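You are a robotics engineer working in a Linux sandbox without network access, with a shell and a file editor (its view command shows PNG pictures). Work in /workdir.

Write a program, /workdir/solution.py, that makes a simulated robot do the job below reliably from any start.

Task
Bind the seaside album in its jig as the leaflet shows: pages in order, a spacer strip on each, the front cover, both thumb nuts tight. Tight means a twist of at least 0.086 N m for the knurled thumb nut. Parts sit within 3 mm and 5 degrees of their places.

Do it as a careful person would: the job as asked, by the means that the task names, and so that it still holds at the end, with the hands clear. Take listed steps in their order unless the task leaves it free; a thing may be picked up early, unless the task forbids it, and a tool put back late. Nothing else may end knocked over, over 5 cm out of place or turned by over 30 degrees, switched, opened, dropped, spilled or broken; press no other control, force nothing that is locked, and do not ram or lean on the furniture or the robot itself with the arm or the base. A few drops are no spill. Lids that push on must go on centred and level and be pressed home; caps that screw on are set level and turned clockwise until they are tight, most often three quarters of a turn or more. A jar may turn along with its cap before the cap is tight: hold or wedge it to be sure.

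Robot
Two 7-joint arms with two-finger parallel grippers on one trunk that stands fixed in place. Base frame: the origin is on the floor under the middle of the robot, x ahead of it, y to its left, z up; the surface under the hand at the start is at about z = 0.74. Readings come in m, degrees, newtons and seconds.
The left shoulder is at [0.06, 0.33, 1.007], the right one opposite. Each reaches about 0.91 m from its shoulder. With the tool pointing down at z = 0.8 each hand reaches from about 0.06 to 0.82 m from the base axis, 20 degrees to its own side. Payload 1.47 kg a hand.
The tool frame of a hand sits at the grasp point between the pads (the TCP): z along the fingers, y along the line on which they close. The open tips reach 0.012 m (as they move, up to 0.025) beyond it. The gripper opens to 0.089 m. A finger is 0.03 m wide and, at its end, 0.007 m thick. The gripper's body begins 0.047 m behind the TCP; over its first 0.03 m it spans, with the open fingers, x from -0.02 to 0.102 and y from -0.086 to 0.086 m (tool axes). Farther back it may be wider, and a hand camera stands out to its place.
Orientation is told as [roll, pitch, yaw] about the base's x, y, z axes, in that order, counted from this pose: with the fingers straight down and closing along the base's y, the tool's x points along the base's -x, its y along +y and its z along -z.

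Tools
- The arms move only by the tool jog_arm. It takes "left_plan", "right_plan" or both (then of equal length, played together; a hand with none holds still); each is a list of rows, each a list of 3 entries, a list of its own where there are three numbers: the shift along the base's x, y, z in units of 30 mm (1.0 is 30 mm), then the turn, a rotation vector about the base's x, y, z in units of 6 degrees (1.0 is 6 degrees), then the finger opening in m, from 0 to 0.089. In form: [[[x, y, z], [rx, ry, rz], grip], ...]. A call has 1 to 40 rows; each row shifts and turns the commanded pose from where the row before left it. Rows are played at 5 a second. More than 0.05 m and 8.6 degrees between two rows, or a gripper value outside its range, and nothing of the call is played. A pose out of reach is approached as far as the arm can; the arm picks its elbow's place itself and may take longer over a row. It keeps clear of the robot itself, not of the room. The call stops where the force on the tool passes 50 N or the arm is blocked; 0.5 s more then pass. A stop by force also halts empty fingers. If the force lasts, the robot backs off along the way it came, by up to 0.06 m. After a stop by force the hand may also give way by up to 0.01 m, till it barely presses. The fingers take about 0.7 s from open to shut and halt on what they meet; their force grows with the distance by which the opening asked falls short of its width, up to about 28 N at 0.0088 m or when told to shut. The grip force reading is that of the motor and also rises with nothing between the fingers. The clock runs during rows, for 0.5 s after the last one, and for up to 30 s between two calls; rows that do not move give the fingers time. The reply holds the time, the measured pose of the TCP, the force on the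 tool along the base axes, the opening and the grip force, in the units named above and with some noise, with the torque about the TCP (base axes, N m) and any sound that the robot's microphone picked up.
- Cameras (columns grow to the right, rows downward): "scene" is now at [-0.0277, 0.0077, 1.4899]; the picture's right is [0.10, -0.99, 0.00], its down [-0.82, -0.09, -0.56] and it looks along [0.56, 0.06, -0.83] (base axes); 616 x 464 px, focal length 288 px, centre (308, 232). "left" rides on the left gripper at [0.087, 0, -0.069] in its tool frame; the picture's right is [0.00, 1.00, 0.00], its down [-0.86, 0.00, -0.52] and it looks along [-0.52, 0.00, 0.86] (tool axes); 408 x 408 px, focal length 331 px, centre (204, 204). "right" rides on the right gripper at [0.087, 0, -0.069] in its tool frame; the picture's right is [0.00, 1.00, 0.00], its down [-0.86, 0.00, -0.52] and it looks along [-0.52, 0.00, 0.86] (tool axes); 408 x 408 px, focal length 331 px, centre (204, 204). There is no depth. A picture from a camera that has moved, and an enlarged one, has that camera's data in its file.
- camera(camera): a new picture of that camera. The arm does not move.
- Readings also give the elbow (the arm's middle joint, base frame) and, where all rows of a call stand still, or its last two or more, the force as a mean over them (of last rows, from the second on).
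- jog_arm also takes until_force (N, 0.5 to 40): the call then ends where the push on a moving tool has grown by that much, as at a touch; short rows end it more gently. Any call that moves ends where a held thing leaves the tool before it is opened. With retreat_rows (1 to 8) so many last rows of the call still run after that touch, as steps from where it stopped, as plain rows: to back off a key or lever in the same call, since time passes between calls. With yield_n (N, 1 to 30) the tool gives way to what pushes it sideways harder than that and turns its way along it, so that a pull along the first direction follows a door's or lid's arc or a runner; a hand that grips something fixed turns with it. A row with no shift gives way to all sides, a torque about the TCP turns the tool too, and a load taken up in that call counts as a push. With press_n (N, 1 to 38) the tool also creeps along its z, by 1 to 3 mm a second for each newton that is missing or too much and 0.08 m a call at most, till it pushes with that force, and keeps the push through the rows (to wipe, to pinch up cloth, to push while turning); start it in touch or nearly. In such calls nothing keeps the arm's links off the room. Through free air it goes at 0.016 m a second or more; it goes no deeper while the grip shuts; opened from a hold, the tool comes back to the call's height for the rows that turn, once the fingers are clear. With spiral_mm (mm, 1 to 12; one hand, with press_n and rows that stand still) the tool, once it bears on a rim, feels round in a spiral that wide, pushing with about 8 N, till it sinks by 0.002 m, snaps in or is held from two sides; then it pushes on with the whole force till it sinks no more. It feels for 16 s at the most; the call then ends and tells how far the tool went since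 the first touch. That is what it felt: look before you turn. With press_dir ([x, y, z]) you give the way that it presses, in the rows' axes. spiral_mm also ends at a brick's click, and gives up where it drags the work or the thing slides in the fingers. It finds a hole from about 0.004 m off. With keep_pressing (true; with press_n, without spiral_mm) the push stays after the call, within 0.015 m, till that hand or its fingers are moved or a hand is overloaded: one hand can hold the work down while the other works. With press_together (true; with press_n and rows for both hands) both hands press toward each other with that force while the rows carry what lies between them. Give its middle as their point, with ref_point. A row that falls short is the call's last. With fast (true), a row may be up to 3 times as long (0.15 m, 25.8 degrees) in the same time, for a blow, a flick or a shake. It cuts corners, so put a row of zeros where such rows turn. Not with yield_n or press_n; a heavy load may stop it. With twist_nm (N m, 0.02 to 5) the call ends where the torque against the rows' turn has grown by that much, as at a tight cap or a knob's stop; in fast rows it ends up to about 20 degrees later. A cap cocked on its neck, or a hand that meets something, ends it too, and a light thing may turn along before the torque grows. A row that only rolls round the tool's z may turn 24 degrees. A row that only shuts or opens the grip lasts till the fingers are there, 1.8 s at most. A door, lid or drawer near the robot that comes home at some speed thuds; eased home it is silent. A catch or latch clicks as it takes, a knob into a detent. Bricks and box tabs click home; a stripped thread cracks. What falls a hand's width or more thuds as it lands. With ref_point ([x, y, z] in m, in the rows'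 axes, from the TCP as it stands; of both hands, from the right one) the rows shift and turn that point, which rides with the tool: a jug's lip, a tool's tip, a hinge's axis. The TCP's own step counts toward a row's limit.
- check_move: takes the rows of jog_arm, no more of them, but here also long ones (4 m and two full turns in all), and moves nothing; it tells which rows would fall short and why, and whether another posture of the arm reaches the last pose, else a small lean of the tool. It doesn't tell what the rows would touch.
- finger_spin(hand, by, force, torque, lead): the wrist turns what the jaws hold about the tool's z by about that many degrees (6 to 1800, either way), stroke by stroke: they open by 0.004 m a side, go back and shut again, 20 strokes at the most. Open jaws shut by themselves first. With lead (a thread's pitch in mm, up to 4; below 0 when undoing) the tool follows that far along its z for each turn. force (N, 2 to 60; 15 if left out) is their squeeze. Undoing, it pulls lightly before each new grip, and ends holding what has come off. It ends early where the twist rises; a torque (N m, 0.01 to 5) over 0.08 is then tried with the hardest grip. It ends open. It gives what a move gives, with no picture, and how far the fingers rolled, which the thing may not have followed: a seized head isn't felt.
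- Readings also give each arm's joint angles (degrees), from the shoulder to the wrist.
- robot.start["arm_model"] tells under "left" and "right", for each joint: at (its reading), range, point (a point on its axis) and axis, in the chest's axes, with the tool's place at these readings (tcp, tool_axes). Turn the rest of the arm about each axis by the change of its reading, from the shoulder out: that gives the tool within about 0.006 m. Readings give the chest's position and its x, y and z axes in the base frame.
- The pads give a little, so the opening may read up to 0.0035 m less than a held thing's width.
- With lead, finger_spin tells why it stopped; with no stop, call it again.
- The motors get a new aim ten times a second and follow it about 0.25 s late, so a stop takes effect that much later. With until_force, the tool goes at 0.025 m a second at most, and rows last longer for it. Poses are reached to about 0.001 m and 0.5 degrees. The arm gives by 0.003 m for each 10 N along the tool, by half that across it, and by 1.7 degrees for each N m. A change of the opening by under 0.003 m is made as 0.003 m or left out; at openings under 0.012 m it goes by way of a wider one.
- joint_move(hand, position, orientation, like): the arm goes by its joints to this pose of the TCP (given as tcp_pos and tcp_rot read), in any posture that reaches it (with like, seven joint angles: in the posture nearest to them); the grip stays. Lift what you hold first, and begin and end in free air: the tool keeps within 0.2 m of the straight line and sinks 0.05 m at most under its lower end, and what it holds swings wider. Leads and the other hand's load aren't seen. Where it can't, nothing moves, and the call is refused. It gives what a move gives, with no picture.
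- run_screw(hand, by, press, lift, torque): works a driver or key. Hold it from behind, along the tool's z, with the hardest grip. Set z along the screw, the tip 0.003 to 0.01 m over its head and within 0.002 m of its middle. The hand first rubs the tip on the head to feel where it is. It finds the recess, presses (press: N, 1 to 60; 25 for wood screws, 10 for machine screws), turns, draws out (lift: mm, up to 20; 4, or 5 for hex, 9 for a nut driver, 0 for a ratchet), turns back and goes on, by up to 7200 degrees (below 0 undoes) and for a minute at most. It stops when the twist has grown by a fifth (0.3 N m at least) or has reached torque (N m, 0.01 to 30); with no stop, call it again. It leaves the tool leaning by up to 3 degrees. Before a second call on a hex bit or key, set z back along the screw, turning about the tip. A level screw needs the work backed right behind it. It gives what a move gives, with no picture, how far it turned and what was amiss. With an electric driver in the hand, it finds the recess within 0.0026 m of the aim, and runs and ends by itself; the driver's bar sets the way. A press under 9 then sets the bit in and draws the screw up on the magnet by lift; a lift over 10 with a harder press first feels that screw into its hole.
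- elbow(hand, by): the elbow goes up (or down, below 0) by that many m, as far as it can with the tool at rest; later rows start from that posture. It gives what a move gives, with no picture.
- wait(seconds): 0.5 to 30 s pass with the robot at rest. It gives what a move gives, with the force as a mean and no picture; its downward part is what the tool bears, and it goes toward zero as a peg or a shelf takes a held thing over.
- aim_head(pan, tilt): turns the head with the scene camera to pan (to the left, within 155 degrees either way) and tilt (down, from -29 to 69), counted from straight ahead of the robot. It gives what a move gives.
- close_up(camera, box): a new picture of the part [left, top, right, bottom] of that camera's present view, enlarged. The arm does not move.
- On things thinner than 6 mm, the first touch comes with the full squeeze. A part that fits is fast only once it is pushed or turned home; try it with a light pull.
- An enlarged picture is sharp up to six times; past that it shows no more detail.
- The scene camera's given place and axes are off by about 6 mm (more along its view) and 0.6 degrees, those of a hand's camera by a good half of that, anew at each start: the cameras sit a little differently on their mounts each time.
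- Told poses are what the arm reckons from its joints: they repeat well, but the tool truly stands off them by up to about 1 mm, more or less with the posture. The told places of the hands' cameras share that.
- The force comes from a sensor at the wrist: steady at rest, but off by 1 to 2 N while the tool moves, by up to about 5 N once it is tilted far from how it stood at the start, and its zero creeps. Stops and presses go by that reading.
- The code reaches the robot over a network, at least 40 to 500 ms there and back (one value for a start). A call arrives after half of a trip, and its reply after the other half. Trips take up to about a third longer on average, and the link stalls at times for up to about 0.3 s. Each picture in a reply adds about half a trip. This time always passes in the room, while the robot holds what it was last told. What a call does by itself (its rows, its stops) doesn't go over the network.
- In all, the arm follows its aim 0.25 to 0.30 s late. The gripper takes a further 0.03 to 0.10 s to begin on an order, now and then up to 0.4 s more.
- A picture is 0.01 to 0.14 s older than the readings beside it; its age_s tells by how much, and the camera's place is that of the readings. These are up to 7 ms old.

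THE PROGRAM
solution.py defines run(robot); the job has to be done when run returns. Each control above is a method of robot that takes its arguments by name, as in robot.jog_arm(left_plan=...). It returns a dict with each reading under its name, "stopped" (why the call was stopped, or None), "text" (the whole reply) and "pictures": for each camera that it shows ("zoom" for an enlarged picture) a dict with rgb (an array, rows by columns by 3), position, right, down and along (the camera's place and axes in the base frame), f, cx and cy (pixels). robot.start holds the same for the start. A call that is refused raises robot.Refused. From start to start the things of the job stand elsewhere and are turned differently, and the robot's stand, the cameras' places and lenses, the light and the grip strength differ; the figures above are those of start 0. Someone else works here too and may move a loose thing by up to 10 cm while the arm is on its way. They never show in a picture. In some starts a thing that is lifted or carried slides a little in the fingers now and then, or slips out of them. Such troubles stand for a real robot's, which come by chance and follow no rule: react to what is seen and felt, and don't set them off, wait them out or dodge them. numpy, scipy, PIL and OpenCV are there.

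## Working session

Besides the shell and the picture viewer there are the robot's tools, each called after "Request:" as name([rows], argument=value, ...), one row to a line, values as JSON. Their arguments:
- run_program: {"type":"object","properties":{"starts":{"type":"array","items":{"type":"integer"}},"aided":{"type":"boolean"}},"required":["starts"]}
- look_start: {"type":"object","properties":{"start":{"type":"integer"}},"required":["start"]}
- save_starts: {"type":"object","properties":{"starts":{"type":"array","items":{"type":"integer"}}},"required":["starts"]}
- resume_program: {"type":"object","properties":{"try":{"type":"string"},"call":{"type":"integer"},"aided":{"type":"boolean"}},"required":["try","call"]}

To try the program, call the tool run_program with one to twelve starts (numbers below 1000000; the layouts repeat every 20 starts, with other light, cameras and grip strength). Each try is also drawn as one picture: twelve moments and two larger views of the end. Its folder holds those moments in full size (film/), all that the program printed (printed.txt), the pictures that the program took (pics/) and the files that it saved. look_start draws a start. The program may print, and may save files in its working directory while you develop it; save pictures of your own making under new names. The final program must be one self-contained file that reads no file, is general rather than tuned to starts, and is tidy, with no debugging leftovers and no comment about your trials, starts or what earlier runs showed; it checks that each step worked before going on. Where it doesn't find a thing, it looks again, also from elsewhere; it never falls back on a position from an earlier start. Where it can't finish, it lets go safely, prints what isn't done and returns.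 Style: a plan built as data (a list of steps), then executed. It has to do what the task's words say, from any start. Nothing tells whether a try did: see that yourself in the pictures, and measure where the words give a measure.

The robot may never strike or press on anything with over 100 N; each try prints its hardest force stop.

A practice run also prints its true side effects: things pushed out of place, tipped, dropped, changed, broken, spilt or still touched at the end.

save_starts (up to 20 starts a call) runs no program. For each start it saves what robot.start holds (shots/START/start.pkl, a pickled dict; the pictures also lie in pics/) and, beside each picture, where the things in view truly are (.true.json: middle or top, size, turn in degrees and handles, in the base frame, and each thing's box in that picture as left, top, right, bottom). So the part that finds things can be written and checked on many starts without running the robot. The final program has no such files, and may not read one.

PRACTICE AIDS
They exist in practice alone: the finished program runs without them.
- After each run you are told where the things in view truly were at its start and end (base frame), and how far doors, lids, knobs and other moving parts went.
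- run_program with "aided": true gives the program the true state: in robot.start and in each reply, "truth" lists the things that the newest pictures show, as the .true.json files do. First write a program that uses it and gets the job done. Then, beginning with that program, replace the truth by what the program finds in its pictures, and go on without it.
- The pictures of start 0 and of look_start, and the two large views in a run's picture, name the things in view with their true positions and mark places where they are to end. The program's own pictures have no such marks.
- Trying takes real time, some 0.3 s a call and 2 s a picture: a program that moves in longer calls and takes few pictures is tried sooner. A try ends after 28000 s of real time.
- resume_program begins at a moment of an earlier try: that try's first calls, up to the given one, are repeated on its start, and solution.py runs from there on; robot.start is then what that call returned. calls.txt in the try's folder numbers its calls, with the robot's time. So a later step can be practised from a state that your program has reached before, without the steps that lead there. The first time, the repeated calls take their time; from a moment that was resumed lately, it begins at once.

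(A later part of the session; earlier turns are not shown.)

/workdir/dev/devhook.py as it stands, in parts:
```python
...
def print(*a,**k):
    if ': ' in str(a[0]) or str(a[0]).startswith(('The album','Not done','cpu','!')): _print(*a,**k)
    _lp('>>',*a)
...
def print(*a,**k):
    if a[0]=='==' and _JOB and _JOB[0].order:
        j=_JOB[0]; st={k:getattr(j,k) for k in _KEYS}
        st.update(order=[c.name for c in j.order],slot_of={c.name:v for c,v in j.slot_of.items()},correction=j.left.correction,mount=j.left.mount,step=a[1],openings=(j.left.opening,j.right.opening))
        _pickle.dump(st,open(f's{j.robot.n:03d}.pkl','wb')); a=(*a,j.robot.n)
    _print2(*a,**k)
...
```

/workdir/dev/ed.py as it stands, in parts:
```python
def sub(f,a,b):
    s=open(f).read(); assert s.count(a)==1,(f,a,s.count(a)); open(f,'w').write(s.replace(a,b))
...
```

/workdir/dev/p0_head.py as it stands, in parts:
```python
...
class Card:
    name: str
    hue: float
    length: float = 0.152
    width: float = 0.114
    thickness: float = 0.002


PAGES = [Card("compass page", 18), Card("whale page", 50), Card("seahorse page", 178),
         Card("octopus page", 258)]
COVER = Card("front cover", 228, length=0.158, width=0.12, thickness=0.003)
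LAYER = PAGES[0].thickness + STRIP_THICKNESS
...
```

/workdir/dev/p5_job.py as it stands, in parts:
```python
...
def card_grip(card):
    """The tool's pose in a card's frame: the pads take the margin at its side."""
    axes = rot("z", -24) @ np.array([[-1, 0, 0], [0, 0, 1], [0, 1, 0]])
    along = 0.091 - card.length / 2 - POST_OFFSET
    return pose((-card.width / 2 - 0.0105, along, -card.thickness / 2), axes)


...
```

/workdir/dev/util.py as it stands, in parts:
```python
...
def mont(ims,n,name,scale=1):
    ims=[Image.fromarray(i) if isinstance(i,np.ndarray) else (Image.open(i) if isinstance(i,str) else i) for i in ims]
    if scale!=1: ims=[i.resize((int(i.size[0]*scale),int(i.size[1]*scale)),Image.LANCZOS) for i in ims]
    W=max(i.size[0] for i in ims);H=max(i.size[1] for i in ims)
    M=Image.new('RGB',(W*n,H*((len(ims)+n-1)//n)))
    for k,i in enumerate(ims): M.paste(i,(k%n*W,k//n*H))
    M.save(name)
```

```bash
cd /workdir/dev; sed -n 261,640p p5_job.py
```

```text
        self.look_at_stack(LAYER * (level + 1))
        return self.top[0]

    def seat_layer(self, height):
        """Feels whether the top layer hangs on the posts, and rubs it down to its height if so."""
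        depth = POST_HEIGHT - height
        spot = self.posts @ pose((0, 0, -depth))
        self.left.glide(above(self.posts, 0.06), onward=[above(spot, 0.02)])
        self.gaps[height] = self.touch(spot, depth + 0.005, rub_above=SEATED)
        print("gap", self.gaps[height])

    def layer_is_down(self, height):
        return self.gaps.get(height, np.inf) < SEATED

    # Pages and cover

    def card_at(self, height):
        """A held card's frame with its holes over the posts, so high above their tips."""
        return self.posts @ pose((0, 0, height), CARD_TILT)

    def add_card(self, level):
        """Takes a card from the rack, high enough for it to slide unharmed, and threads it."""
        right, card = self.right, self.cards_from(level)[0]
        if not self.rack_is_known:
            self.read_rack(self.cards_from(level))
        self.rack_is_known = False
        self.measure_posts(HIGH_VIEW)
        hold = card_grip(card)
        standing = self.slots[self.slot_of[card]] @ pose(
            (0, card.thickness / 2, card.length / 2 - POST_OFFSET), rot("x", -90))
        grasp = standing @ hold
        before, lifted = grasp @ pose((0, 0, -0.04)), shifted(grasp, (0, 0, CARD_LIFT))
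        arrival = self.card_at(0.16) @ pose((0, -0.015, 0)) @ hold
        # The fingers leave level, straight away from the far post, so as not to swing the card.
        aside = shifted(self.card_at(THREADED) @ hold, self.posts[:3, :3] @ (-0.025, -0.016, 0))
        right.glide(shifted(before, (0, 0, 0.1)),
                    onward=[before, grasp, lifted, arrival, self.card_at(0.016) @ hold, aside])
        right.enter(grasp, 0.04, 0.018)
        # A card does not find its slot again; for a new grip it is stood on the mat beside it.
        resting = shifted(standing, (self.slots[0] - self.slots[1])[:3, 3] / 2)
        for tries_left in reversed(range(4)):
            try:
                self.bring_card(hold, arrival, resting)
                break
            except Trouble as trouble:
                if not (tries_left and right.holds and right.trail):
                    raise
                print(f"{card.name}: {trouble}; gripping it anew")
                right.set_down()
                right.check_hold()
                right.grip(0.009)
                right.feel(resting @ hold, 4, 0.004)
        right.hand_over(0.015, aside, shifted(aside, (0, 0, 0.1)), shifted(grasp, (0, 0, 0.18)))
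        right.retreat()

    def bring_card(self, hold, arrival, resting):
        """Lifts the card between the fingers on to the posts, watching how it lies in them."""
        right, held = self.right, hold
        right.lift(0, CARD_LIFT)
        right.trail[0] = resting @ hold
        right.carry(arrival)
        for height in (0.04, 0.016):
            held = self.measure_card(held)
            right.trail[0] = resting @ held
            if length(difference(held, hold)[0]) > SMALL_SLIDE:
                raise Trouble("it has slid in the fingers")
            right.carry(self.card_at(height) @ held)
        self.thread_card(held)

    def thread_card(self, hold):
        """Steers the held card's holes over the posts by sight and lowers it on them."""
        right = self.right
        for nudge in NUDGES:
            for height in (0.016, 0.008):
                right.move(self.card_at(height) @ hold, step=0.005)
                hold = self.measure_card(hold)
            aside = (nudge, 0, 0)
            right.settle(shifted(self.card_at(0.005) @ hold, aside))
            touched = right.feel(shifted(self.card_at(THREADED) @ hold, aside))
            right.check_hold()
            if not touched:
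                return
        raise Trouble("the card does not go on the posts")

    def measure_card(self, hold):
        """The right hand's pose in the frame of its card, from the card's holes."""
        expected = self.right.pose @ np.linalg.inv(hold)
        for slide, reach in ((0, 0.02), (0.02, 0.045), (0.07, 0.045)):
            plane = expected @ pose((0, slide, 0))
            picture = self.left.look(apply(plane, PAIR), reach)
            pairs = find_pairs(picture, plane, (SPACING / 2 + reach, reach), HOLE_RADIUS, 0.004)
            if pairs:
                seen = pair_frame(at_true_range(picture, pairs[0]), expected[:3, 2])
                print("card", *difference(expected, seen), "to posts", *difference(self.posts, seen))
                return np.linalg.inv(seen) @ self.right.pose
        raise Trouble("the card's holes do not show")

    # Spacer strips and nuts

    def lower_on(self, place, hold, hover, deepest, enough):
        """Lowers what the left hand holds on to a place, feeling round where it sticks.

        The heights are those of the part's frame above the place.
        """
        left = self.left

        def is_down():
            left.check_hold()
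            print("lowered", (left.pose @ np.linalg.inv(hold))[:3, 3] - place[:3, 3], deepest, enough)
            return (left.pose @ np.linalg.inv(hold))[2, 3] - place[2, 3] < enough

        left.settle(place @ pose((0, 0, hover)) @ hold)
        if not left.feel(place @ pose((0, 0, deepest)) @ hold, 3.5):
            raise Trouble("the part meets nothing")
        for _ in range(3):
            if is_down():
                return
            left.spiral()
        if not is_down():
            raise Trouble("the part does not go on the posts")

    def loose_strips(self, picture, spot):
        def is_threaded(strip):
            shift, _ = difference(self.posts, strip)
            return length(shift[:2]) < 0.004 and shift[2] < -0.006

        return [strip for height in (STRIP_TOP, ALBUM_TOP) for strip in
                find_strips(picture, spot @ pose((0, 0, height)), (0.15, 0.17), 0.01, 0.7)
                if not is_threaded(strip)]

    def find_strip(self):
        """The frame of the loose strip that is nearest to the posts, from a close look."""
        rough = self.search_board(STRIP_PLACES, self.loose_strips, "spacer strip")

        def look():
            picture = self.left.look(apply(rough, PAIR), 0.02)
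            return find_strips(picture, rough, (0.055, 0.02), 0.004, 0.6)

        strips = self.search(above(rough, 0.08), look, onward=[
            rough @ STRIP_GRIP, above(rough, 0.09), above(self.posts, 0.01)])
        if not strips:
            raise Trouble("the spacer strip is no longer where it was")
        print("strip at", rough[:3, 3], strips[0][:3, 3], heading(strips[0][:3, 0]))
        return strips[0]

    def lies_on_rails(self, strip):
        (ahead, aside, up), turn = difference(RAILS, np.linalg.inv(self.jig) @ strip)
        return abs(ahead) < 0.012 and aside > -0.02 and abs(up) < 0.003 and abs(turn[2]) < 20

    def return_strip(self, strip):
        """Lays a stray strip on the rails, or pushes it out from where no fingers go round it."""
        left = self.left
        for along in (0, -0.03, 0.03):
            hold = pose((along, 0, -0.003)) @ STRIP_GRIP
            try:
                left.enter(strip @ hold, 0.06, 0.034, slack=np.inf)
                taken_at = left.lift(0.016, self.posts[2, 3] + 0.04 - strip[2, 3])
            except Trouble:
                left.retreat()
                continue
            laid = self.jig @ RAILS @ np.linalg.inv(strip) @ taken_at
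            left.trail[0] = laid
            return
        self.push_strip(strip)

    def push_strip(self, strip):
        """Pushes a strip lengthwise, toward the robot or the left, with the shut fingers."""
        left = self.left
        sign = 1 if strip[:3, 0] @ (1, -0.5, 0) > 0 else -1
        behind = strip @ pose((sign * (STRIP_LENGTH / 2 + 0.02), 0, -0.006))
        away = np.sign(strip[:3, 1] @ (strip[:3, 3] - self.jig[:3, 3])) * strip[:3, 1]
        start = shifted(above(behind, fingertip(0)), 0.004 * away)
        left.grip(0)
        left.glide(shifted(start, (0, 0, 0.07)), onward=[start])
        left.feel(start, 3, 0.003)
        left.move(shifted(left.aim, (0, 0, 0.0008)))
        left.feel(shifted(left.aim, -0.11 * sign * strip[:3, 0]), 8, 0.005)
        left.move(shifted(left.aim, 0.002 * sign * strip[:3, 0]), shifted(left.aim, (0, 0, 0.08)))

    def add_strip(self, level):
        left = self.left
        is_bare, self.top = self.top and not self.top[0], None
        strip = self.find_strip()
        if not self.lies_on_rails(strip):
            return self.return_strip(strip)
        if not is_bare:
            raise Trouble("the page is not seen to be bare")
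        left.enter(strip @ STRIP_GRIP, 0.012, 0.034)
        hold = np.linalg.inv(strip) @ left.lift(0.016, 0.02)
        rails = self.jig @ RAILS
        left.carry(rails @ pose((0, 0, 0.02)) @ hold, rails @ pose((0, 0, 0.068)) @ hold,
                   self.posts @ pose((0, 0, 0.018)) @ hold)
        expected = left.pose @ np.linalg.inv(hold)
        picture = left.look(apply(expected, PAIR), 0.02)
        pairs = find_pairs(picture, expected, (0.055, 0.005), HOLE_RADIUS, 0.005, 0.4)
        if not pairs:
            raise Trouble("the strip's holes do not show")
        seen = pair_frame(pairs[0], expected[:3, 2])
        print("strip", *difference(expected, seen), length(pairs[0][0] - pairs[0][1]))
        seat = LAYER * (level + 1) - POST_HEIGHT
        hold = np.linalg.inv(seen) @ left.pose
        self.lower_on(self.posts, hold, 0.006, seat - 0.001, seat + 0.007)
        left.move(shifted(left.aim, (0, 0, 0.0015)), step=0.002)
        left.hand_over(0.026, shifted(left.aim, (0, 0, 0.02)), shifted(left.aim, (0, 0, 0.07)))
        left.retreat()
        left.grip(FULLY_OPEN)

    def floor_at(self, point):
        """The height, in the jig's frame, of what lies under a point: cover, mat or bench."""
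        place = apply(np.linalg.inv(self.jig), point)[:2]
        if np.all(abs(place) < (COVER.width / 2, COVER.length / 2)):
            return ALBUM_TOP
        return MAT if np.all(abs(place - MAT_MIDDLE) < MAT_HALF) else -JIG_HEIGHT

    def loose_nuts(self, picture, spot):
        tips = apply(self.posts, PAIR)
        return [nut for floor in (MAT, ALBUM_TOP, -JIG_HEIGHT)
                for nut in find_nuts(picture, spot @ pose((0, 0, floor + NUT_HEIGHT)), (0.13, 0.15))
                if self.floor_at(nut[:3, 3]) == floor
                and np.linalg.norm((tips - nut[:3, 3])[:, :2], axis=1).min() > 0.012]

    def set_nut(self, side):
        """Fetches a nut and sets it on a post; it stays in the fingers."""
        left, post = self.left, self.posts @ pose(PAIR[side])
        rough = self.search_board(NUT_PLACES, self.loose_nuts, "nut")
        hold = above(np.eye(4), fingertip(NUT_WIDTH) - 0.01)
        nuts = self.search(above(rough, 0.07),
                           lambda: find_nuts(left.look(rough[:3, 3], 0.025), rough, (0.015, 0.015)),
                           onward=[rough @ hold, above(rough, 0.1), above(post, 0.02)])
        if not nuts:
            raise Trouble("the nut is no longer where it was")
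        print("nut at", rough[:3, 3], nuts[0][:3, 3])
        left.enter(nuts[0] @ hold, 0.015, 0.04)
        hold = np.linalg.inv(nuts[0]) @ left.lift(0.011, post[2, 3] + 0.04 - rough[2, 3])
        left.carry(post @ pose((0, 0, NUT_HEIGHT + 0.018)) @ hold)
        expected = left.pose @ np.linalg.inv(hold)
        picture = left.look([expected[:3, 3], post[:3, 3]], 0.015)
        nuts = find_nuts(picture, expected, (0.012, 0.003), 0.5)
        tips, _ = find_circles(picture, post, (0.003, 0.003), TIP_RADIUS, 0.55)
        if not nuts:
            raise Trouble("the nut does not show in the fingers")
        print("nut", (nuts[0][:3, 3] - expected[:3, 3]) * 1000, "post", (tips - post[:3, 3]) * 1000)
        if len(tips):
            post = pose(tips[0], post[:3, :3])
        self.lower_on(post, np.linalg.inv(nuts[0]) @ left.pose, NUT_HEIGHT + 0.003,
                      NUT_HEIGHT - 0.008, NUT_HEIGHT - 0.003)
        left.hand_over(0.034, shifted(left.aim, (0, 0, 0.06)))

    def nut_is_down(self, side):
        """Finds the nut on a post by sight and touch, and tells whether it sits on the cover."""
        left, self.nuts[side] = self.left, None
        seated = self.posts @ pose(PAIR[side] + (0, 0, ALBUM_TOP + NUT_HEIGHT - POST_HEIGHT))

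        def look():
            picture = left.look(seated[:3, 3], 0.025)
            return picture if find_nuts(picture, seated, (0.008, 0.004), 0.5) else None

        picture = self.search(above(seated, 0.06, -0.02), look, onward=[above(seated, 0.01)])
        if not picture:
            return False
        excess = self.touch(seated, 0.012)
        nuts = find_nuts(picture, shifted(seated, (0, 0, excess)), (0.008, 0.004), 0.5)
        self.nuts[side] = nuts[0] if nuts else seated
        print("nut excess", excess, (self.nuts[side][:3, 3] - seated[:3, 3]) * 1000)
        return abs(excess) < 0.002

    def go_round_nut(self, side):
        nut = self.nuts[side]
        grasp = above(nut, fingertip(NUT_WIDTH) - 0.009)
        self.left.glide(above(nut, 0.06), onward=[grasp])
        self.left.enter(grasp, 0.015, 0.034)
        self.left.settle(grasp)

    def screw_nut(self, side):
        left = self.left
        if self.nuts[side] is None:
            self.set_nut(side)
        else:
            self.go_round_nut(side)
        wrist = left.posture[6]
        for _ in range(3):
            if left.call("finger_spin", hand="left", by=1080, lead=NUT_PITCH_MM,
                         torque=AMPLE_TWIST)["stopped"]:
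                break
        left.opening = left.release_opening
        left.move(shifted(left.aim, (0, 0, 0.05)))
        left.way_out = []
        unwind = np.degrees(wrist - left.posture[6])
        left.move(*[left.aim @ pose(axes=rot("z", unwind * part)) for part in (0.5, 1)])
        left.grip(FULLY_OPEN)

    def tighten(self, side):
        """Turns a nut on in small steps and notes the twist that it is felt to bear."""
        left = self.left
        if not self.nut_is_down(side):
            raise Trouble("the nut does not sit on the cover")
        self.go_round_nut(side)
        idle = []
        for _ in range(5):
            left.call("wait", seconds=0.5)
            idle.append(left.twist)
        left.grip(0)
        left.check_hold()
        felt = [0]
        while len(felt) < 14 and self.twists[side] < AMPLE_TWIST:
            if left.play([left.aim @ pose(axes=rot("z", 5))], 0.02, 0):
                break
            felt.append(left.twist - np.mean(idle))
            self.twists[side] = max(self.twists[side], np.mean(felt[-2:]))
        print("! twist", np.round(idle, 2), np.round(felt, 2), round(self.twists[side], 3))
        left.retreat()

    def is_tight(self, side):
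        return self.twists[side] > SURE_TWIST


# ---------------------------------------------------------------------------------------------
# The plan

TRIES = 6


@dataclass(frozen=True)
class Step:
    name: str
    do: Callable
    worked: Callable


def make_plan(job):
    plan = [Step("finding the jig", job.find_jig, lambda: job.jig is not None),
            Step("reading the leaflet", job.read_leaflet, lambda: job.order),
            Step("finding the posts", job.find_posts, lambda: job.posts_found),
            Step("calibrating the hand camera", job.calibrate, lambda: job.calibrated)]

    def add(name, do, worked, which):
        plan.append(Step(name, partial(do, which), partial(worked, which)))

    def add_layer(name, do, worked, level, height):
        add(name, do, worked, level)
        add(f"seating {name}", job.seat_layer, job.layer_is_down, height)

    for level, page in enumerate(PAGES):
        top = LAYER * level + page.thickness
        add_layer(f"page {level + 1}", job.add_card, job.card_is_on, level, top)
        add_layer(f"strip {level + 1}", job.add_strip, job.strip_is_on, level, top + STRIP_THICKNESS)
    add_layer("the front cover", job.add_card, job.card_is_on, len(PAGES), ALBUM_TOP)
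    for side, name in ((FAR, "far"), (NEAR, "near")):
        add(f"screwing on the {name} nut", job.screw_nut, job.nut_is_down, side)
    for side, name in ((FAR, "far"), (NEAR, "near")):
        add(f"tightening the {name} nut", job.tighten, job.is_tight, side)
    return plan + [Step("taking the hands away", job.park_hands, job.hands_are_clear)]


def run(robot):
    job = Binder(robot)
    plan = make_plan(job)

    def guarded(name, action):
        """The action's result, or None after telling its trouble."""
        try:
            return action()
        except (Trouble, robot.Refused) as trouble:
            print(f"{name}: {trouble}")
            return None

    for number, step in enumerate(plan):
        for _ in range(TRIES):
            print("==", step.name)
            guarded(step.name, step.do)
            guarded(step.name, job.recover)
            if guarded(step.name, step.worked):
                break
        else:
            if job.jig is not None:
                guarded("giving up", job.park_hands)
            print("Not done:", ", ".join(step.name for step in plan[number:]))
            return
    print("The album is bound; its nuts bore twists of",
          " and ".join(f"{twist:.3f}" for twist in job.twists.values()), "N m.")
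```

```bash
cd /workdir/dev; cat devhook.py res.sh e11.py build.sh h_slide.py util.py lg.sh st.py ed.py
```

```text
# ---- development hooks
import json as _json, time as _time
from PIL import Image as _Image
np.set_printoptions(precision=4,suppress=True,linewidth=220)
_lf=open('log.txt','w')
_print=print
def _lp(*a): _print(*a,file=_lf,flush=True)
def print(*a,**k):
    if ': ' in str(a[0]) or str(a[0]).startswith(('The album','Not done','cpu','!')): _print(*a,**k)
    _lp('>>',*a)
class _Log:
    def __init__(s,robot):
        s._r=robot; s.start=robot.start; s.Refused=robot.Refused; s.n=0; s.last=dict(robot.start); s.tag=''
    def __getattr__(s,name):
        f=getattr(s._r,name)
        def g(**kw):
            s.n+=1
            try: r=f(**kw)
            except s.Refused as e:
                _lp(s.n,name,'REFUSED',e); raise
            if name in('camera','close_up'):
                pic=list(r['pictures'].values())[0]
                d={k:(v.tolist() if isinstance(v,np.ndarray) else v) for k,v in pic.items() if k!='rgb'}
                d['state']={k:v for k,v in s.last.items() if k.startswith(('left','right'))}; d['truth']=r.get('truth'); d['camera']=kw['camera']
                nm=f"p{s.n:03d}"; _Image.fromarray(pic['rgb']).save(nm+'.png'); _json.dump(d,open(nm+'.json','w'))
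                _lp(s.n,name,kw.get('camera'),kw.get('box',''))
            elif name=='check_move': _lp(s.n,name,r['text'])
            else:
                s.last.update(r)
                h=kw.get('hand') or ('right' if 'right_plan' in kw else 'left')
                q=np.array(r[h+'_joint angles']); q[3]=180-q[3]
                if h=='left': q[::2]*=-1
                extra=[l for l in r['text'].split('\n') if not l.startswith(('left','right','time','chest','head','stops so','hardest','stopped'))]
                opt={k:v for k,v in kw.items() if k not in('hand','position','orientation','like','left_plan','right_plan')}
                lk=''
                if 'like' in kw:
                    w=np.array(kw['like']); w[3]=180-w[3]
                    if h=='left': w[::2]*=-1
                    lk=f' dq={abs(w-q).max():.0f}'
                _lp(f"{s.n} {name[:5]} {h[0]} t={r['time']} p={r[h+'_tcp_pos']} r={r[h+'_tcp_rot']} F={r[h+'_wrist_force']} T={r[h+'_ft_torque']} w={r[h+'_gripper_width']} g={r[h+'_grasp_force']} q={q.round().astype(int).tolist()}{lk}",opt or '',('STOP '+str(r['stopped']).replace('the force on the tool changed by as much as was asked; the commanded pose now lies on the row\'s line, as far along as the tool got','touch')) if r['stopped'] else '',extra or '')
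            return r
        return g
_run=run
def run(robot):
    t=_time.process_time()
    try: _run(_Log(robot))
    finally: print('cpu',round(_time.process_time()-t,1))
import pickle as _pickle, base64 as _b64
_JOB=[]
_KEYS='jig posts wall_offset known_free_y posts_found calibrated rack_is_known slots top gaps nuts twists'.split()
_CARDS={c.name:c for c in [*PAGES,COVER]}
_init=Binder.__init__
def _binit(s,robot):
    st=globals().get('STATE')
    if st:
        st=_pickle.loads(_b64.b64decode(st)); s0=dict(robot.start)
        s0['pictures']={k:robot.camera(camera=k)['pictures'][k] for k in ('left','right')}
        s0.setdefault('arm_model',{'left':{'point':[[.06,.33,0]]},'right':{'point':[[.06,-.33,0]]}}); robot.start=s0
    _init(s,robot); _JOB.append(s)
    if st:
        for k in _KEYS: setattr(s,k,st[k])
        s.order=[_CARDS[n] for n in st['order']]; s.slot_of={_CARDS[n]:v for n,v in st['slot_of'].items()}
        s.left.correction=st['correction']; s.left.mount=st['mount']; s.set_posts(s.posts)
        s.left.opening,s.right.opening=st['openings']
Binder.__init__=_binit
_print2=print
def print(*a,**k):
    if a[0]=='==' and _JOB and _JOB[0].order:
        j=_JOB[0]; st={k:getattr(j,k) for k in _KEYS}
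        st.update(order=[c.name for c in j.order],slot_of={c.name:v for c,v in j.slot_of.items()},correction=j.left.correction,mount=j.left.mount,step=a[1],openings=(j.left.opening,j.right.opening))
        _pickle.dump(st,open(f's{j.robot.n:03d}.pkl','wb')); a=(*a,j.robot.n)
    _print2(*a,**k)
_plan=make_plan
def make_plan(job):
    plan=_plan(job); names=[s.name for s in plan]
    a=names.index(globals().get('FIRST',names[0])); b=names.index(globals().get('LAST',names[-1]))
    return plan[a:b+1]
#!/bin/bash
# res.sh RUNDIR CALL LAST [extra files]: build for a resume at a saved step
cd /workdir/dev; d=$1; n=$2; last=$3; shift 3
python - <<PY > state.py
import pickle,base64
raw=open('/workdir/runs/$d/s%03d.pkl'%$n,'rb').read(); st=pickle.loads(raw)
print('STATE=',base64.b64encode(raw)); print('FIRST=',repr(st['step'])); print('LAST=',repr('$last' or st['step']))
PY
./build.sh devhook.py state.py "$@"

def make_plan(job):
    def go():
        right=job.right; card=job.order[0]
        job.read_rack(job.cards_from(0)); job.measure_posts(HIGH_VIEW)
        hold=card_grip(card)
        standing = job.slots[job.slot_of[card]] @ pose((0, card.thickness / 2, card.length / 2 - POST_OFFSET), rot("x", -90))
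        g=standing@hold
        right.glide(shifted(g@pose((0,0,-.04)),(0,0,.1)),onward=[g])
        right.enter(g,.04,.018)
        for d in (0,2,4,6,8,10,12):
            t=right.feel(shifted(g,(d/1000,.001,0)),2); F=right.readings['right_wrist_force']; right.grip(0)
            print('! d',d,t,right.pose[:3,3],right.width,F,right.readings['right_wrist_force']); right.grip(.018)
    return [Step('x',go,lambda:True)]
#!/bin/bash
cd /workdir/dev
cat p0_head.py p1_geom.py p2_arm.py p3_pic.py p4_find.py p5_job.py "$@" > ../solution.py
python -m py_compile ../solution.py && rm -rf ../__pycache__

_enter=Arm.enter; _n=[0]
def _fake(s,grasp,back,opening,**k):
    if s.side=='right':
        up=[.06,.03,.085,.018,.045][_n[0]%5]; _n[0]+=1
        grasp=shifted(grasp,(0,0,up))
    _enter(s,grasp,back,opening,**k)
Arm.enter=_fake
_lift=Arm.lift
def _l2(s,opening,height):
    if s.side=='right': height=min(height,1.08-s.pose[2,3])
    return _lift(s,opening,height)
Arm.lift=_l2
LAST='seating the front cover'
import json, pickle, numpy as np, cv2
from PIL import Image, ImageDraw
def loadpic(path):
    path=path.replace('.png','').replace('.json','')
    p=json.load(open(path+'.json'))
    for k in ('position','right','down','along'): p[k]=np.array(p[k])
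    p['rgb']=np.array(Image.open(path+'.png').convert('RGB'))
    return p
def start(i): return pickle.load(open(f'/workdir/shots/{i}/start.pkl','rb'))
def truth(i):
    th={}
    for c in ['scene','left','right']:
        for t in json.load(open(f'/workdir/shots/{i}/pics/000_{c}.true.json'))['things']:
            th[(t['name'],tuple(t['centre']))]=t
    return list(th.values())
def jig(i): return np.array([t for t in truth(i) if t['name']=='album back cover'][0]['centre'][:2])
def ray(p,u,v): return p['along']+(u-p['cx'])/p['f']*p['right']+(v-p['cy'])/p['f']*p['down']
def onz(p,u,v,z):
    d=ray(p,u,v); return p['position']+d*(z-p['position'][2])/d[2]
def proj(p,X):
    d=np.asarray(X,float)-p['position']; w=d@p['along']
    return np.stack([p['cx']+p['f']*(d@p['right'])/w,p['cy']+p['f']*(d@p['down'])/w],-1)
def ortho(p,z,x0,x1,y0,y1,res):
    xs=np.arange(x1,x0,-res); ys=np.arange(y1,y0,-res)
    X,Y=np.meshgrid(xs,ys,indexing='ij')
    uv=proj(p,np.stack([X,Y,np.full_like(X,z)],-1)).astype(np.float32)-0.5
    return cv2.remap(p['rgb'],uv[...,0],uv[...,1],cv2.INTER_LINEAR)
def mont(ims,n,name,scale=1):
    ims=[Image.fromarray(i) if isinstance(i,np.ndarray) else (Image.open(i) if isinstance(i,str) else i) for i in ims]
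    if scale!=1: ims=[i.resize((int(i.size[0]*scale),int(i.size[1]*scale)),Image.LANCZOS) for i in ims]
    W=max(i.size[0] for i in ims);H=max(i.size[1] for i in ims)
    M=Image.new('RGB',(W*n,H*((len(ims)+n-1)//n)))
    for k,i in enumerate(ims): M.paste(i,(k%n*W,k//n*H))
    M.save(name)
#!/bin/bash
# lg.sh dir from to
awk -v a=$2 -v b=$3 '{ if ($1+0>0) n=$1+0; if (n>=a && n<=b) print }' /workdir/runs/$1/log.txt | sed -E 's/ q=\[[^]]*\]//; s/, /,/g; s/stopped in row/row/; s/the commanded pose is now the measured one//' | cut -c1-${4:-230}
import sys,re,glob,numpy as np
for d in sorted(sum([glob.glob(f'/workdir/runs/{a}_*') for a in sys.argv[1:]],[])):
    L=open(d+'/log.txt').read()
    def vals(p): return [[float(x) for x in (a+' '+b).split()] for a,b in re.findall(p,L)]
    c=vals(r'>> card \[([^\]]*)\] \[([^\]]*)\]'); s=vals(r'>> strip \[([^\]]*)\] \[([^\]]*)\]'); n=vals(r'>> nut \[([^\]]*)\]()')
    f=lambda v:'(%.0f %.0f %.0f|%.0f)'%(v[0]*1e3,v[1]*1e3,v[2]*1e3,v[5])
    odd=[f(v) for v in c if max(abs(np.array(v[:3])))>.0035 or abs(v[5])>1.5]
    odds=[f(v) for v in s if max(abs(np.array(v[:3])))>.002 or abs(v[5])>1.5]
    oddn=[np.round(v,1).tolist() for v in n if max(abs(np.array(v)))>1.8]
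    g=[round(float(x)*1e3,1) for x in re.findall(r'>> gap (\S+)',L)]
    print(d[14:],len(c)//2,len(s),len(n),'card',*odd,'strip',*odds,'nut',*oddn,'gaps',min(g,default=0),max(g,default=0),'spirals',L.count('spiral_mm'),'left',L.count('left the tool'))
def sub(f,a,b):
    s=open(f).read(); assert s.count(a)==1,(f,a,s.count(a)); open(f,'w').write(s.replace(a,b))
def between(f,a,b,new):
    s=open(f).read(); i=s.index(a); j=s.index(b,i); open(f,'w').write(s[:i]+new+s[j:])
```

```bash
cd /workdir/dev; ls ../runs/036_start4003/s*.pkl | head; ./res.sh 036_start4003 24 "page 1" e11.py; tail -30 ../solution.py | cut -c1-150
```

```text
../runs/036_start4003/s005.pkl
../runs/036_start4003/s014.pkl
../runs/036_start4003/s024.pkl
../runs/036_start4003/s058.pkl
../runs/036_start4003/s066.pkl
../runs/036_start4003/s093.pkl
../runs/036_start4003/s100.pkl
../runs/036_start4003/s135.pkl
../runs/036_start4003/s142.pkl
../runs/036_start4003/s167.pkl
Binder.__init__=_binit
_print2=print
def print(*a,**k):
    if a[0]=='==' and _JOB and _JOB[0].order:
        j=_JOB[0]; st={k:getattr(j,k) for k in _KEYS}
        st.update(order=[c.name for c in j.order],slot_of={c.name:v for c,v in j.slot_of.items()},correction=j.left.correction,mount=j.left.mount,step
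        _pickle.dump(st,open(f's{j.robot.n:03d}.pkl','wb')); a=(*a,j.robot.n)
    _print2(*a,**k)
_plan=make_plan
def make_plan(job):
    plan=_plan(job); names=[s.name for s in plan]
    a=names.index(globals().get('FIRST',names[0])); b=names.index(globals().get('LAST',names[-1]))
    return plan[a:b+1]
STATE= b'gASVTwQAAAAAAAB9lCiMA2ppZ5SMFm51bXB5Ll9jb3JlLm11bHRpYXJyYXmUjAxfcmVjb25zdHJ1Y3SUk5SMBW51bXB5lIwHbmRhcnJheZSTlEsAhZRDAWKUh5RSlChLAUsESwSGlGgFj
FIRST= 'page 1'
LAST= 'page 1'

def make_plan(job):
    def go():
        right=job.right; card=job.order[0]
        job.read_rack(job.cards_from(0)); job.measure_posts(HIGH_VIEW)
        hold=card_grip(card)
        standing = job.slots[job.slot_of[card]] @ pose((0, card.thickness / 2, card.length / 2 - POST_OFFSET), rot("x", -90))
        g=standing@hold
        right.glide(shifted(g@pose((0,0,-.04)),(0,0,.1)),onward=[g])
        right.enter(g,.04,.018)
        for d in (0,2,4,6,8,10,12):
            t=right.feel(shifted(g,(d/1000,.001,0)),2); F=right.readings['right_wrist_force']; right.grip(0)
            print('! d',d,t,right.pose[:3,3],right.width,F,right.readings['right_wrist_force']); right.grip(.018)
    return [Step('x',go,lambda:True)]
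```

Request:
resume_program(try="036_start4003", call=24)

```text
start 4003: the program ran to its end; ended at 97 s after 40 calls; force stops 0; side effects: none; picture: runs/037_start4003/film.png
truly, at the start (base frame, m): whale album page middle [0.4, -0.24, 0.825], turned 90.0 degrees; spacer strip middle [0.42, 0.12, 0.762], turned -90.0 degrees; seahorse album page middle [0.4, -0.152, 0.825], turned 90.0 degrees; spacer strip middle [0.42, 0.172, 0.762], turned -90.0 degrees; octopus album page middle [0.4, -0.284, 0.825], turned 90.0 degrees; spacer strip middle [0.42, 0.224, 0.762], turned -90.0 degrees; compass album page middle [0.4, -0.196, 0.825], turned 90.0 degrees; spacer strip middle [0.42, 0.276, 0.762], turned -90.0 degrees; album front cover middle [0.4, -0.331, 0.828], turned -3.0 degrees; knurled thumb nut middle [0.295, 0.14, 0.755], turned 90.0 degrees; knurled thumb nut middle [0.295, 0.22, 0.755], turned 90.0 degrees; album back cover middle [0.4, -0.02, 0.792], turned -90.0 degrees; album project board middle [0.38, -0.02, 0.76], turned -90.0 degrees; album leaflet middle [0.664, -0.019, 0.873], turned -91.0 degrees
truly, at the end (base frame, m): whale album page middle [0.401, -0.241, 0.825], turned 90.0 degrees; spacer strip middle [0.42, 0.12, 0.762], turned -90.0 degrees; seahorse album page middle [0.4, -0.152, 0.825], turned 90.0 degrees; spacer strip middle [0.42, 0.172, 0.762], turned -90.0 degrees; octopus album page middle [0.4, -0.284, 0.825], turned 90.0 degrees; spacer strip middle [0.42, 0.224, 0.762], turned -90.0 degrees; compass album page middle [0.4, -0.196, 0.825], turned 90.0 degrees; spacer strip middle [0.42, 0.276, 0.762], turned -90.0 degrees; album front cover middle [0.4, -0.331, 0.828], turned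 -3.0 degrees; knurled thumb nut middle [0.295, 0.14, 0.755], turned 90.0 degrees; knurled thumb nut middle [0.295, 0.22, 0.755], turned 90.0 degrees; album back cover middle [0.4, -0.02, 0.792], turned -90.0 degrees; album project board middle [0.38, -0.02, 0.76], turned -90.0 degrees; album leaflet middle [0.664, -0.019, 0.873], turned -91.0 degrees
! d 0 False [ 0.33   -0.2433  0.8105] 0.002 [0.3, -0.8, -0.4] [0.6, -3.3, -0.3]
! d 2 False [ 0.3312 -0.2431  0.8104] 0.002 [0.5, -1.0, -0.5] [0.4, -3.4, -0.3]
! d 4 False [ 0.3328 -0.2435  0.8104] 0.002 [0.5, -0.8, -0.6] [0.5, -3.5, -0.4]
! d 6 False [ 0.3352 -0.2424  0.8095] 0.0044 [0.4, -1.1, -0.5] [0.4, -1.0, 0.3]
! d 8 False [ 0.3375 -0.2422  0.8109] 0.0044 [0.4, -0.7, -0.5] [0.4, -0.9, -0.4]
! d 10 True [ 0.3387 -0.2422  0.8098] 0.0048 [0.2, -1.1, -0.2] [0.3, -1.0, 0.1]
! d 12 False [ 0.3414 -0.2424  0.8106] 0.0044 [0.2, -1.0, -0.1] [0.9, -2.5, -0.6]
The album is bound; its nuts bore twists of 0.000 and 0.000 N m.
cpu 1.5
```

```bash
cd /workdir/dev; ls ../runs | cut -c1-3 | uniq -c | tr '\n' ' '; echo; python st.py 02* 03* 2>&1 | cut -c1-220
```

```text
      1 002       1 003       1 004       1 005       1 006       1 007       1 008       1 009       1 010      10 011       2 012       2 013       3 014       8 015       1 018       4 019       1 020       4 021       1 022       1 023       1 024       1 025       6 026      12 027       1 028       1 029       1 030       1 031       1 032       2 033       2 034       2 035      12 036       1 037 
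020_start2015 0 0 0 card strip nut gaps 0 0 spirals 7 left 0
021_start1026 5 4 2 card (1 -0 -1|2) strip nut gaps 0 0 spirals 2 left 0
021_start2012 5 4 0 card (-3 13 -3|4) strip nut gaps 0 0 spirals 1 left 0
021_start2015 5 4 0 card strip nut gaps 0 0 spirals 1 left 0
021_start2023 5 4 0 card strip nut gaps 0 0 spirals 4 left 0
022_start2015 0 0 0 card strip nut gaps 0 0 spirals 0 left 0
023_start2015 0 0 0 card strip nut gaps 0 0 spirals 0 left 0
024_start2015 0 0 0 card strip nut gaps 0 0 spirals 0 left 0
025_start2015 0 0 0 card strip nut gaps 0 0 spirals 2 left 0
026_start3000 5 4 2 card (-1 4 -1|4) strip nut gaps -1.2 -0.1 spirals 2 left 0
026_start3003 7 4 2 card strip nut gaps -0.8 0.1 spirals 2 left 0
026_start3006 5 4 2 card strip nut gaps -0.8 0.0 spirals 1 left 0
026_start3010 5 4 2 card strip nut gaps -0.3 1.2 spirals 7 left 0
026_start3012 5 4 2 card strip nut gaps -1.2 -0.2 spirals 1 left 0
026_start3018 2 1 0 card strip nut gaps -0.4 -0.2 spirals 2 left 2
027_start3001 5 4 2 card strip nut gaps -0.9 -0.1 spirals 2 left 0
027_start3002 5 4 2 card strip nut gaps -1.0 -0.1 spirals 3 left 0
027_start3004 2 2 0 card (2 2 -1|2) strip nut gaps -0.5 0.1 spirals 0 left 2
027_start3007 3 3 0 card (-2 5 -2|4) (0 18 -5|2) strip nut gaps -1.0 -0.4 spirals 0 left 2
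027_start3008 6 4 2 card strip nut gaps -0.9 0.2 spirals 4 left 0
027_start3011 5 4 2 card (-4 8 -3|7) (-2 4 -2|4) strip (0 2 0|-2) nut gaps -1.1 0.3 spirals 4 left 0
027_start3014 5 4 2 card strip nut gaps -1.2 -0.3 spirals 4 left 0
027_start3015 5 4 0 card (-0 10 -3|-0) (-3 3 -1|4) strip nut gaps -0.9 0.2 spirals 6 left 0
027_start3016 6 4 2 card (4 -2 -1|0) (4 -2 -2|0) strip nut gaps -0.9 0.2 spirals 2 left 0
027_start3019 5 4 2 card strip nut gaps -1.5 -0.6 spirals 2 left 0
027_start3038 5 4 2 card (1 2 -2|2) (1 15 -4|-1) (-2 9 -3|7) strip (-1 -0 0|-2) nut gaps -0.7 0.2 spirals 6 left 0
027_start3040 5 4 2 card (-1 5 -2|3) (-1 4 -1|4) strip nut gaps -0.8 0.2 spirals 4 left 0
028_start3004 0 0 0 card strip nut gaps 0 0 spirals 0 left 0
029_start3007 0 0 0 card strip nut gaps 0 0 spirals 0 left 0
030_start3004 0 0 0 card strip nut gaps 0 0 spirals 0 left 0
031_start3007 0 0 0 card strip nut gaps 0 0 spirals 0 left 0
032_start3018 0 0 0 card strip nut gaps 0 0 spirals 0 left 0
033_start3004 13 4 0 card (-3 59 -14|2) (-6 8 -2|10) (2 29 -7|-0) (-6 8 -2|10) (3 80 -19|-1) (-6 8 -2|10) (1 17 -4|-0) (2 18 -5|-1) (-1 2 -0|2) (3 42 -12|-0) strip nut gaps -1.0 0.0 spirals 4 left 0
033_start3006 1 0 0 card (0 58 -14|0) (1 20 -5|-0) (0 18 -5|-1) strip nut gaps 0 0 spirals 0 left 0
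034_start3006 3 1 0 card (1 57 -14|-0) (-1 10 -3|0) (-4 32 -8|4) strip nut gaps -0.3 -0.1 spirals 1 left 0
034_start3010 3 1 0 card (2 58 -15|-0) (6 7 -6|4) (2 83 -20|0) strip nut gaps -0.1 0.3 spirals 0 left 0
035_start3006 0 0 0 card strip nut gaps 0 0 spirals 0 left 2
035_start3010 12 4 0 card (1 57 -15|-0) (2 29 -8|0) (0 82 -19|0) (1 16 -4|-0) (2 42 -12|-0) strip nut gaps -0.2 1.2 spirals 4 left 0
036_start3004 10 4 2 card (1 2 -1|3) (5 -2 -1|-1) strip (2 -1 -0|-0) nut gaps -0.8 0.1 spirals 2 left 0
036_start3007 12 4 2 card (-2 6 -3|5) (-3 6 -1|5) (2 9 -5|-1) (-4 6 -1|4) strip (3 2 0|-0) nut gaps -1.4 -0.5 spirals 3 left 0
036_start3015 10 4 2 card (0 1 -1|2) (-3 5 -1|4) (0 6 -3|3) strip nut gaps -1.1 0.2 spirals 1 left 0
036_start3018 11 4 2 card (2 14 -4|-0) (2 2 -1|2) strip nut gaps -0.8 0.1 spirals 0 left 0
036_start4000 11 4 2 card (0 0 -1|3) (2 1 -1|2) strip nut gaps -0.7 0.1 spirals 5 left 0
036_start4001 10 4 2 card (-1 5 -1|4) (-2 5 -1|3) (-2 6 -2|4) strip nut gaps -1.1 -0.4 spirals 1 left 0
036_start4002 11 4 2 card (-3 6 -1|4) strip nut gaps -1.0 0.1 spirals 0 left 0
036_start4003 10 4 0 card (1 3 1|2) (-6 50 -16|10) (-3 45 -10|10) strip nut gaps -0.6 0.1 spirals 4 left 1
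036_start4005 10 4 2 card strip nut gaps -1.0 -0.5 spirals 2 left 0
036_start4009 10 4 2 card (4 1 0|0) strip nut gaps -0.2 0.4 spirals 6 left 0
036_start4011 10 4 2 card (4 -0 1|1) (5 -1 1|-0) strip nut gaps -0.8 0.2 spirals 4 left 0
036_start4013 10 4 2 card strip nut gaps -1.0 0.0 spirals 5 left 0
037_start4003 0 0 0 card strip nut gaps 0 0 spirals 0 left 0
```

```bash
cd /workdir/dev; grep -n '^>> ==\|>> card\|anew\|left the tool' ../runs/036_start4003/log.txt | cut -c1-200 | tail -32
```

```text
159:>> card [ 0.0002 -0.0002  0.0003] [-0.     -0.0021 -0.0088] to posts [-0.0008 -0.0001  0.0154] [-13.1146   0.2013   0.0016]
162:>> card [-0.0002  0.0001 -0.0001] [0.     0.0005 0.0022] to posts [0.0005 0.0001 0.008 ] [-13.1145   0.2015   0.0038]
174:>> == seating page 2 135
183:>> == strip 2 142
215:>> == seating strip 2 167
224:>> == page 3 174
237:>> card [0.0011 0.0031 0.0009] [0.0226 0.5869 2.4988] to posts [ 0.0002 -0.0115  0.1631] [-13.2022   0.8138   2.6289]
240:>> card [-0.0005  0.0003  0.0001] [-0.0002 -0.0068 -0.0291] to posts [-0.0001  0.      0.0392] [-13.0876   0.3714   0.1647]
244:>> card [-0.0005  0.0005 -0.0007] [0.0005 0.0188 0.0809] to posts [-0.0003  0.0006  0.015 ] [-13.087    0.3923   0.1478]
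247:>> card [-0.0001  0.      0.0003] [-0.0002 -0.0055 -0.0238] to posts [-0.0007 -0.0001  0.0075] [-13.0871   0.3895   0.1234]
259:>> == seating page 3 201
268:>> == strip 3 208
302:>> == seating strip 3 235
311:>> == page 4 242
325:>> card [-0.0065  0.0496 -0.0164] [0.0206 2.2288 9.7065] to posts [-0.0067  0.0355  0.1458] [-12.888    1.2535  10.0111]
326:>> compass page: it has slid in the fingers; gripping it anew
338:>> card [0.001  0.0006 0.0017] [-0.0013 -0.0831 -0.3629] to posts [ 0.0009 -0.0148  0.1651] [-12.8925   0.1794  -0.266 ]
341:>> card [-0.0001  0.0005  0.0004] [-0.0001 -0.0052 -0.0229] to posts [-0.0007  0.0008  0.0401] [-12.9061   0.3661   0.026 ]
345:>> card [-0.0005  0.0003 -0.0009] [-0.0001 -0.0028 -0.0121] to posts [-0.0005  0.0005  0.015 ] [-12.9062   0.3647   0.0136]
348:>> card [0.     0.     0.0002] [-0.0001 -0.004  -0.0177] to posts [ 0.0004 -0.0005  0.008 ] [-12.9062   0.3627  -0.0044]
358:>> == seating page 4 279
367:>> == strip 4 286
403:>> == seating strip 4 315
412:>> == the front cover 322
426:>> card [-0.0027  0.0454 -0.0095] [0.0528 2.2043 9.7633] to posts [-0.0036  0.0323  0.1536] [-12.6584   1.4743  10.4992]
427:>> front cover: it has slid in the fingers; gripping it anew
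428:335 jog_a r t=612.8 p=[0.3271, -0.2569, 1.0626] r=[20.9, -22.0, -8.4] F=[0.6, -0.6, -0.1] T=[0.1, 0.09, 0.04] w=0.0 g=20.9 q=[76, -51, -32, 46, 147, -64, 60]  STOP stopped in row 14 (right hand): 
436:>> == the front cover 339
453:>> == the front cover 349
468:>> == the front cover 357
483:>> == the front cover 365
498:>> == the front cover 373
```

```bash
cd /workdir/dev; ./lg.sh 036_start4003 322 339 260; python - <<'E'
from util import *
import glob
fs=sorted(glob.glob('/workdir/runs/036_start4003/p33[0-5].png'))+sorted(glob.glob('/workdir/runs/036_start4003/p25[0-9].png'))
print(fs)
mont(fs[:4],4,'/workdir/view/a.png')
E
```

```text
322 jog_a l t=586.9 p=[0.3981,0.0463,0.87] r=[-0.2,-0.2,179.5] F=[-0.9,-0.2,-0.4] T=[0.04,-0.13,0.0] w=0.0876 g=0.0   
>> gap -0.0006000000000000449
>> == the front cover 322
323 jog_a l t=590.2 p=[0.4004,0.1138,1.0334] r=[0.0,35.2,89.7] F=[0.0,-0.5,-0.5] T=[0.02,0.0,0.0] w=0.0876 g=0.1   
324 close_up left [157,145,250,238]
>> posts [-0.4238  0.2277 -0.3535  0.228 ]
325 jog_a r t=592.5 p=[0.3092,-0.3309,0.9525] r=[0.3,-23.6,-0.5] F=[0.2,-1.2,-0.2] T=[0.18,0.02,0.06] w=0.0148 g=0.1   
326 jog_a r t=593.6 p=[0.3093,-0.3307,0.9527] r=[0.3,-23.6,-0.5] F=[0.3,-1.4,0.0] T=[0.2,0.05,0.07] w=0.018 g=0.1   
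327 jog_a r t=595.3 p=[0.3097,-0.3325,0.8521] r=[0.3,-23.6,-0.5] F=[0.1,-1.3,0.0] T=[0.18,0.01,0.06] w=0.018 g=0.0   
328 jog_a r t=598.9 p=[0.3265,-0.3326,0.8161] r=[0.3,-23.6,-0.5] F=[0.0,-1.1,0.0] T=[0.17,0.01,0.06] w=0.018 g=0.1 {'until_force': 3.5}  
329 jog_a r t=600.2 p=[0.3265,-0.3325,0.8162] r=[0.3,-23.6,-0.5] F=[0.1,-1.0,0.2] T=[0.22,0.02,0.09] w=0.0032 g=22.7   
330 jog_a r t=601.9 p=[0.3267,-0.3326,0.831] r=[0.3,-23.6,-0.5] F=[0.1,-1.0,-0.6] T=[0.16,0.04,0.07] w=0.0032 g=22.9 {'until_force': 15}  
331 jog_a r t=605.0 p=[0.3266,-0.3329,1.0866] r=[0.5,-23.1,-0.9] F=[0.3,-1.3,-0.5] T=[0.19,0.07,0.07] w=0.0028 g=23.1   
332 jog_a r t=608.6 p=[0.3282,-0.02,0.984] r=[78.2,-4.8,-23.2] F=[0.1,-1.3,-0.3] T=[0.02,0.1,0.03] w=0.0028 g=23.0   
333 close_up left [97,21,318,242]
334 close_up left [49,13,367,331]
>> card [-0.0027  0.0454 -0.0095] [0.0528 2.2043 9.7633] to posts [-0.0036  0.0323  0.1536] [-12.6584   1.4743  10.4992]
>> front cover: it has slid in the fingers; gripping it anew
335 jog_a r t=612.8 p=[0.3271,-0.2569,1.0626] r=[20.9,-22.0,-8.4] F=[0.6,-0.6,-0.1] T=[0.1,0.09,0.04] w=0.0 g=20.9  STOP row 14 (right hand): the held thing left the tool;  
>> the front cover: the part has left the fingers
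336 jog_a r t=614.1 p=[0.3271,-0.2568,1.0623] r=[20.9,-22.0,-8.4] F=[0.1,-1.2,0.2] T=[0.16,0.05,0.06] w=0.018 g=0.1   
337 jog_a r t=615.2 p=[0.3271,-0.2568,1.0623] r=[20.9,-22.0,-8.4] F=[0.2,-1.2,0.1] T=[0.18,0.05,0.08] w=0.018 g=0.1   
338 jog_a l t=617.3 p=[0.4005,0.1136,0.8731] r=[0.1,35.2,89.8] F=[-0.2,-0.7,-0.4] T=[0.06,-0.02,0.02] w=0.0876 g=0.1   
339 close_up left [114,68,298,252]
>> posts [ 0.4237 -0.3276  0.4925 -0.2928]
>> top [145.4108 117.7661  82.7163] [161.1272 102.5368  71.1463] 0.2408346 (array(20.9315,dtype=float32),array(0.5584,dtype=float32))
>> == the front cover 339
['/workdir/runs/036_start4003/p333.png', '/workdir/runs/036_start4003/p334.png', '/workdir/runs/036_start4003/p253.png', '/workdir/runs/036_start4003/p254.png']
```

View /workdir/view/a.png

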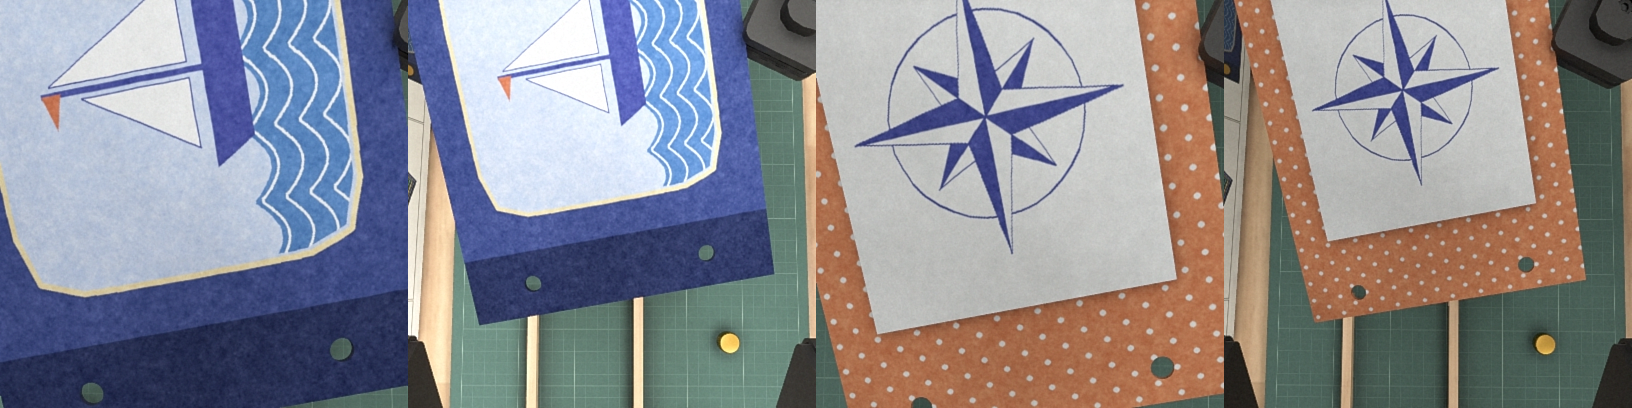

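```bash
cd /workdir/dev; python - <<'E'
from ed import *
sub('p0_head.py','''    thickness: float = 0.002

''','''    thickness: float = 0.002
    grip_depth: float = -0.008

''')
sub('p0_head.py','width=0.12, thickness=0.003)','width=0.12, thickness=0.003, grip_depth=-0.003)')
sub('p5_job.py','-card.width / 2 - 0.0105, along','card.grip_depth - card.width / 2, along')
sub('p5_job.py','(-0.025, -0.016, 0)','(-0.032, -0.018, 0)')
E
./res.sh 036_start4003 242 "seating the front cover"
```

```text
(no output)
```

Request:
resume_program(try="036_start4003", call=242)

```text
start 4003: the program ran to its end; ended at 622 s after 102 calls; force stops 0; side effects: none; picture: runs/038_start4003/film.png
truly, at the start (base frame, m): whale album page middle [0.4, -0.24, 0.825], turned 90.0 degrees; spacer strip middle [0.42, 0.12, 0.762], turned -90.0 degrees; seahorse album page middle [0.4, -0.152, 0.825], turned 90.0 degrees; spacer strip middle [0.42, 0.172, 0.762], turned -90.0 degrees; octopus album page middle [0.4, -0.284, 0.825], turned 90.0 degrees; spacer strip middle [0.42, 0.224, 0.762], turned -90.0 degrees; compass album page middle [0.4, -0.196, 0.825], turned 90.0 degrees; spacer strip middle [0.42, 0.276, 0.762], turned -90.0 degrees; album front cover middle [0.4, -0.331, 0.828], turned -3.0 degrees; knurled thumb nut middle [0.295, 0.14, 0.755], turned 90.0 degrees; knurled thumb nut middle [0.295, 0.22, 0.755], turned 90.0 degrees; album back cover middle [0.4, -0.02, 0.792], turned -90.0 degrees; album project board middle [0.38, -0.02, 0.76], turned -90.0 degrees; album leaflet middle [0.664, -0.019, 0.873], turned -91.0 degrees
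truly, at the end (base frame, m): whale album page middle [0.401, -0.02, 0.78], turned -90.0 degrees; seahorse album page middle [0.403, -0.021, 0.785], turned -89.0 degrees; spacer strip middle [0.401, 0.045, 0.795], turned -90.0 degrees; octopus album page middle [0.4, -0.021, 0.789], turned -90.0 degrees; spacer strip middle [0.42, 0.224, 0.762], turned -90.0 degrees; compass album page middle [0.401, -0.021, 0.794], turned -89.0 degrees; spacer strip middle [0.42, 0.276, 0.762], turned -90.0 degrees; album front cover middle [0.401, -0.021, 0.798], turned -90.0 degrees; knurled thumb nut middle [0.295, 0.14, 0.755], turned 90.0 degrees; knurled thumb nut middle [0.295, 0.22, 0.755], turned 90.0 degrees; album back cover middle [0.401, -0.021, 0.792], turned -90.0 degrees; album project board middle [0.38, -0.02, 0.76], turned -90.0 degrees; album leaflet middle [0.664, -0.019, 0.873], turned -91.0 degrees
! rubbing 0.0041999999999999815
The album is bound; its nuts bore twists of 0.000 and 0.000 N m.
cpu 3.8
```

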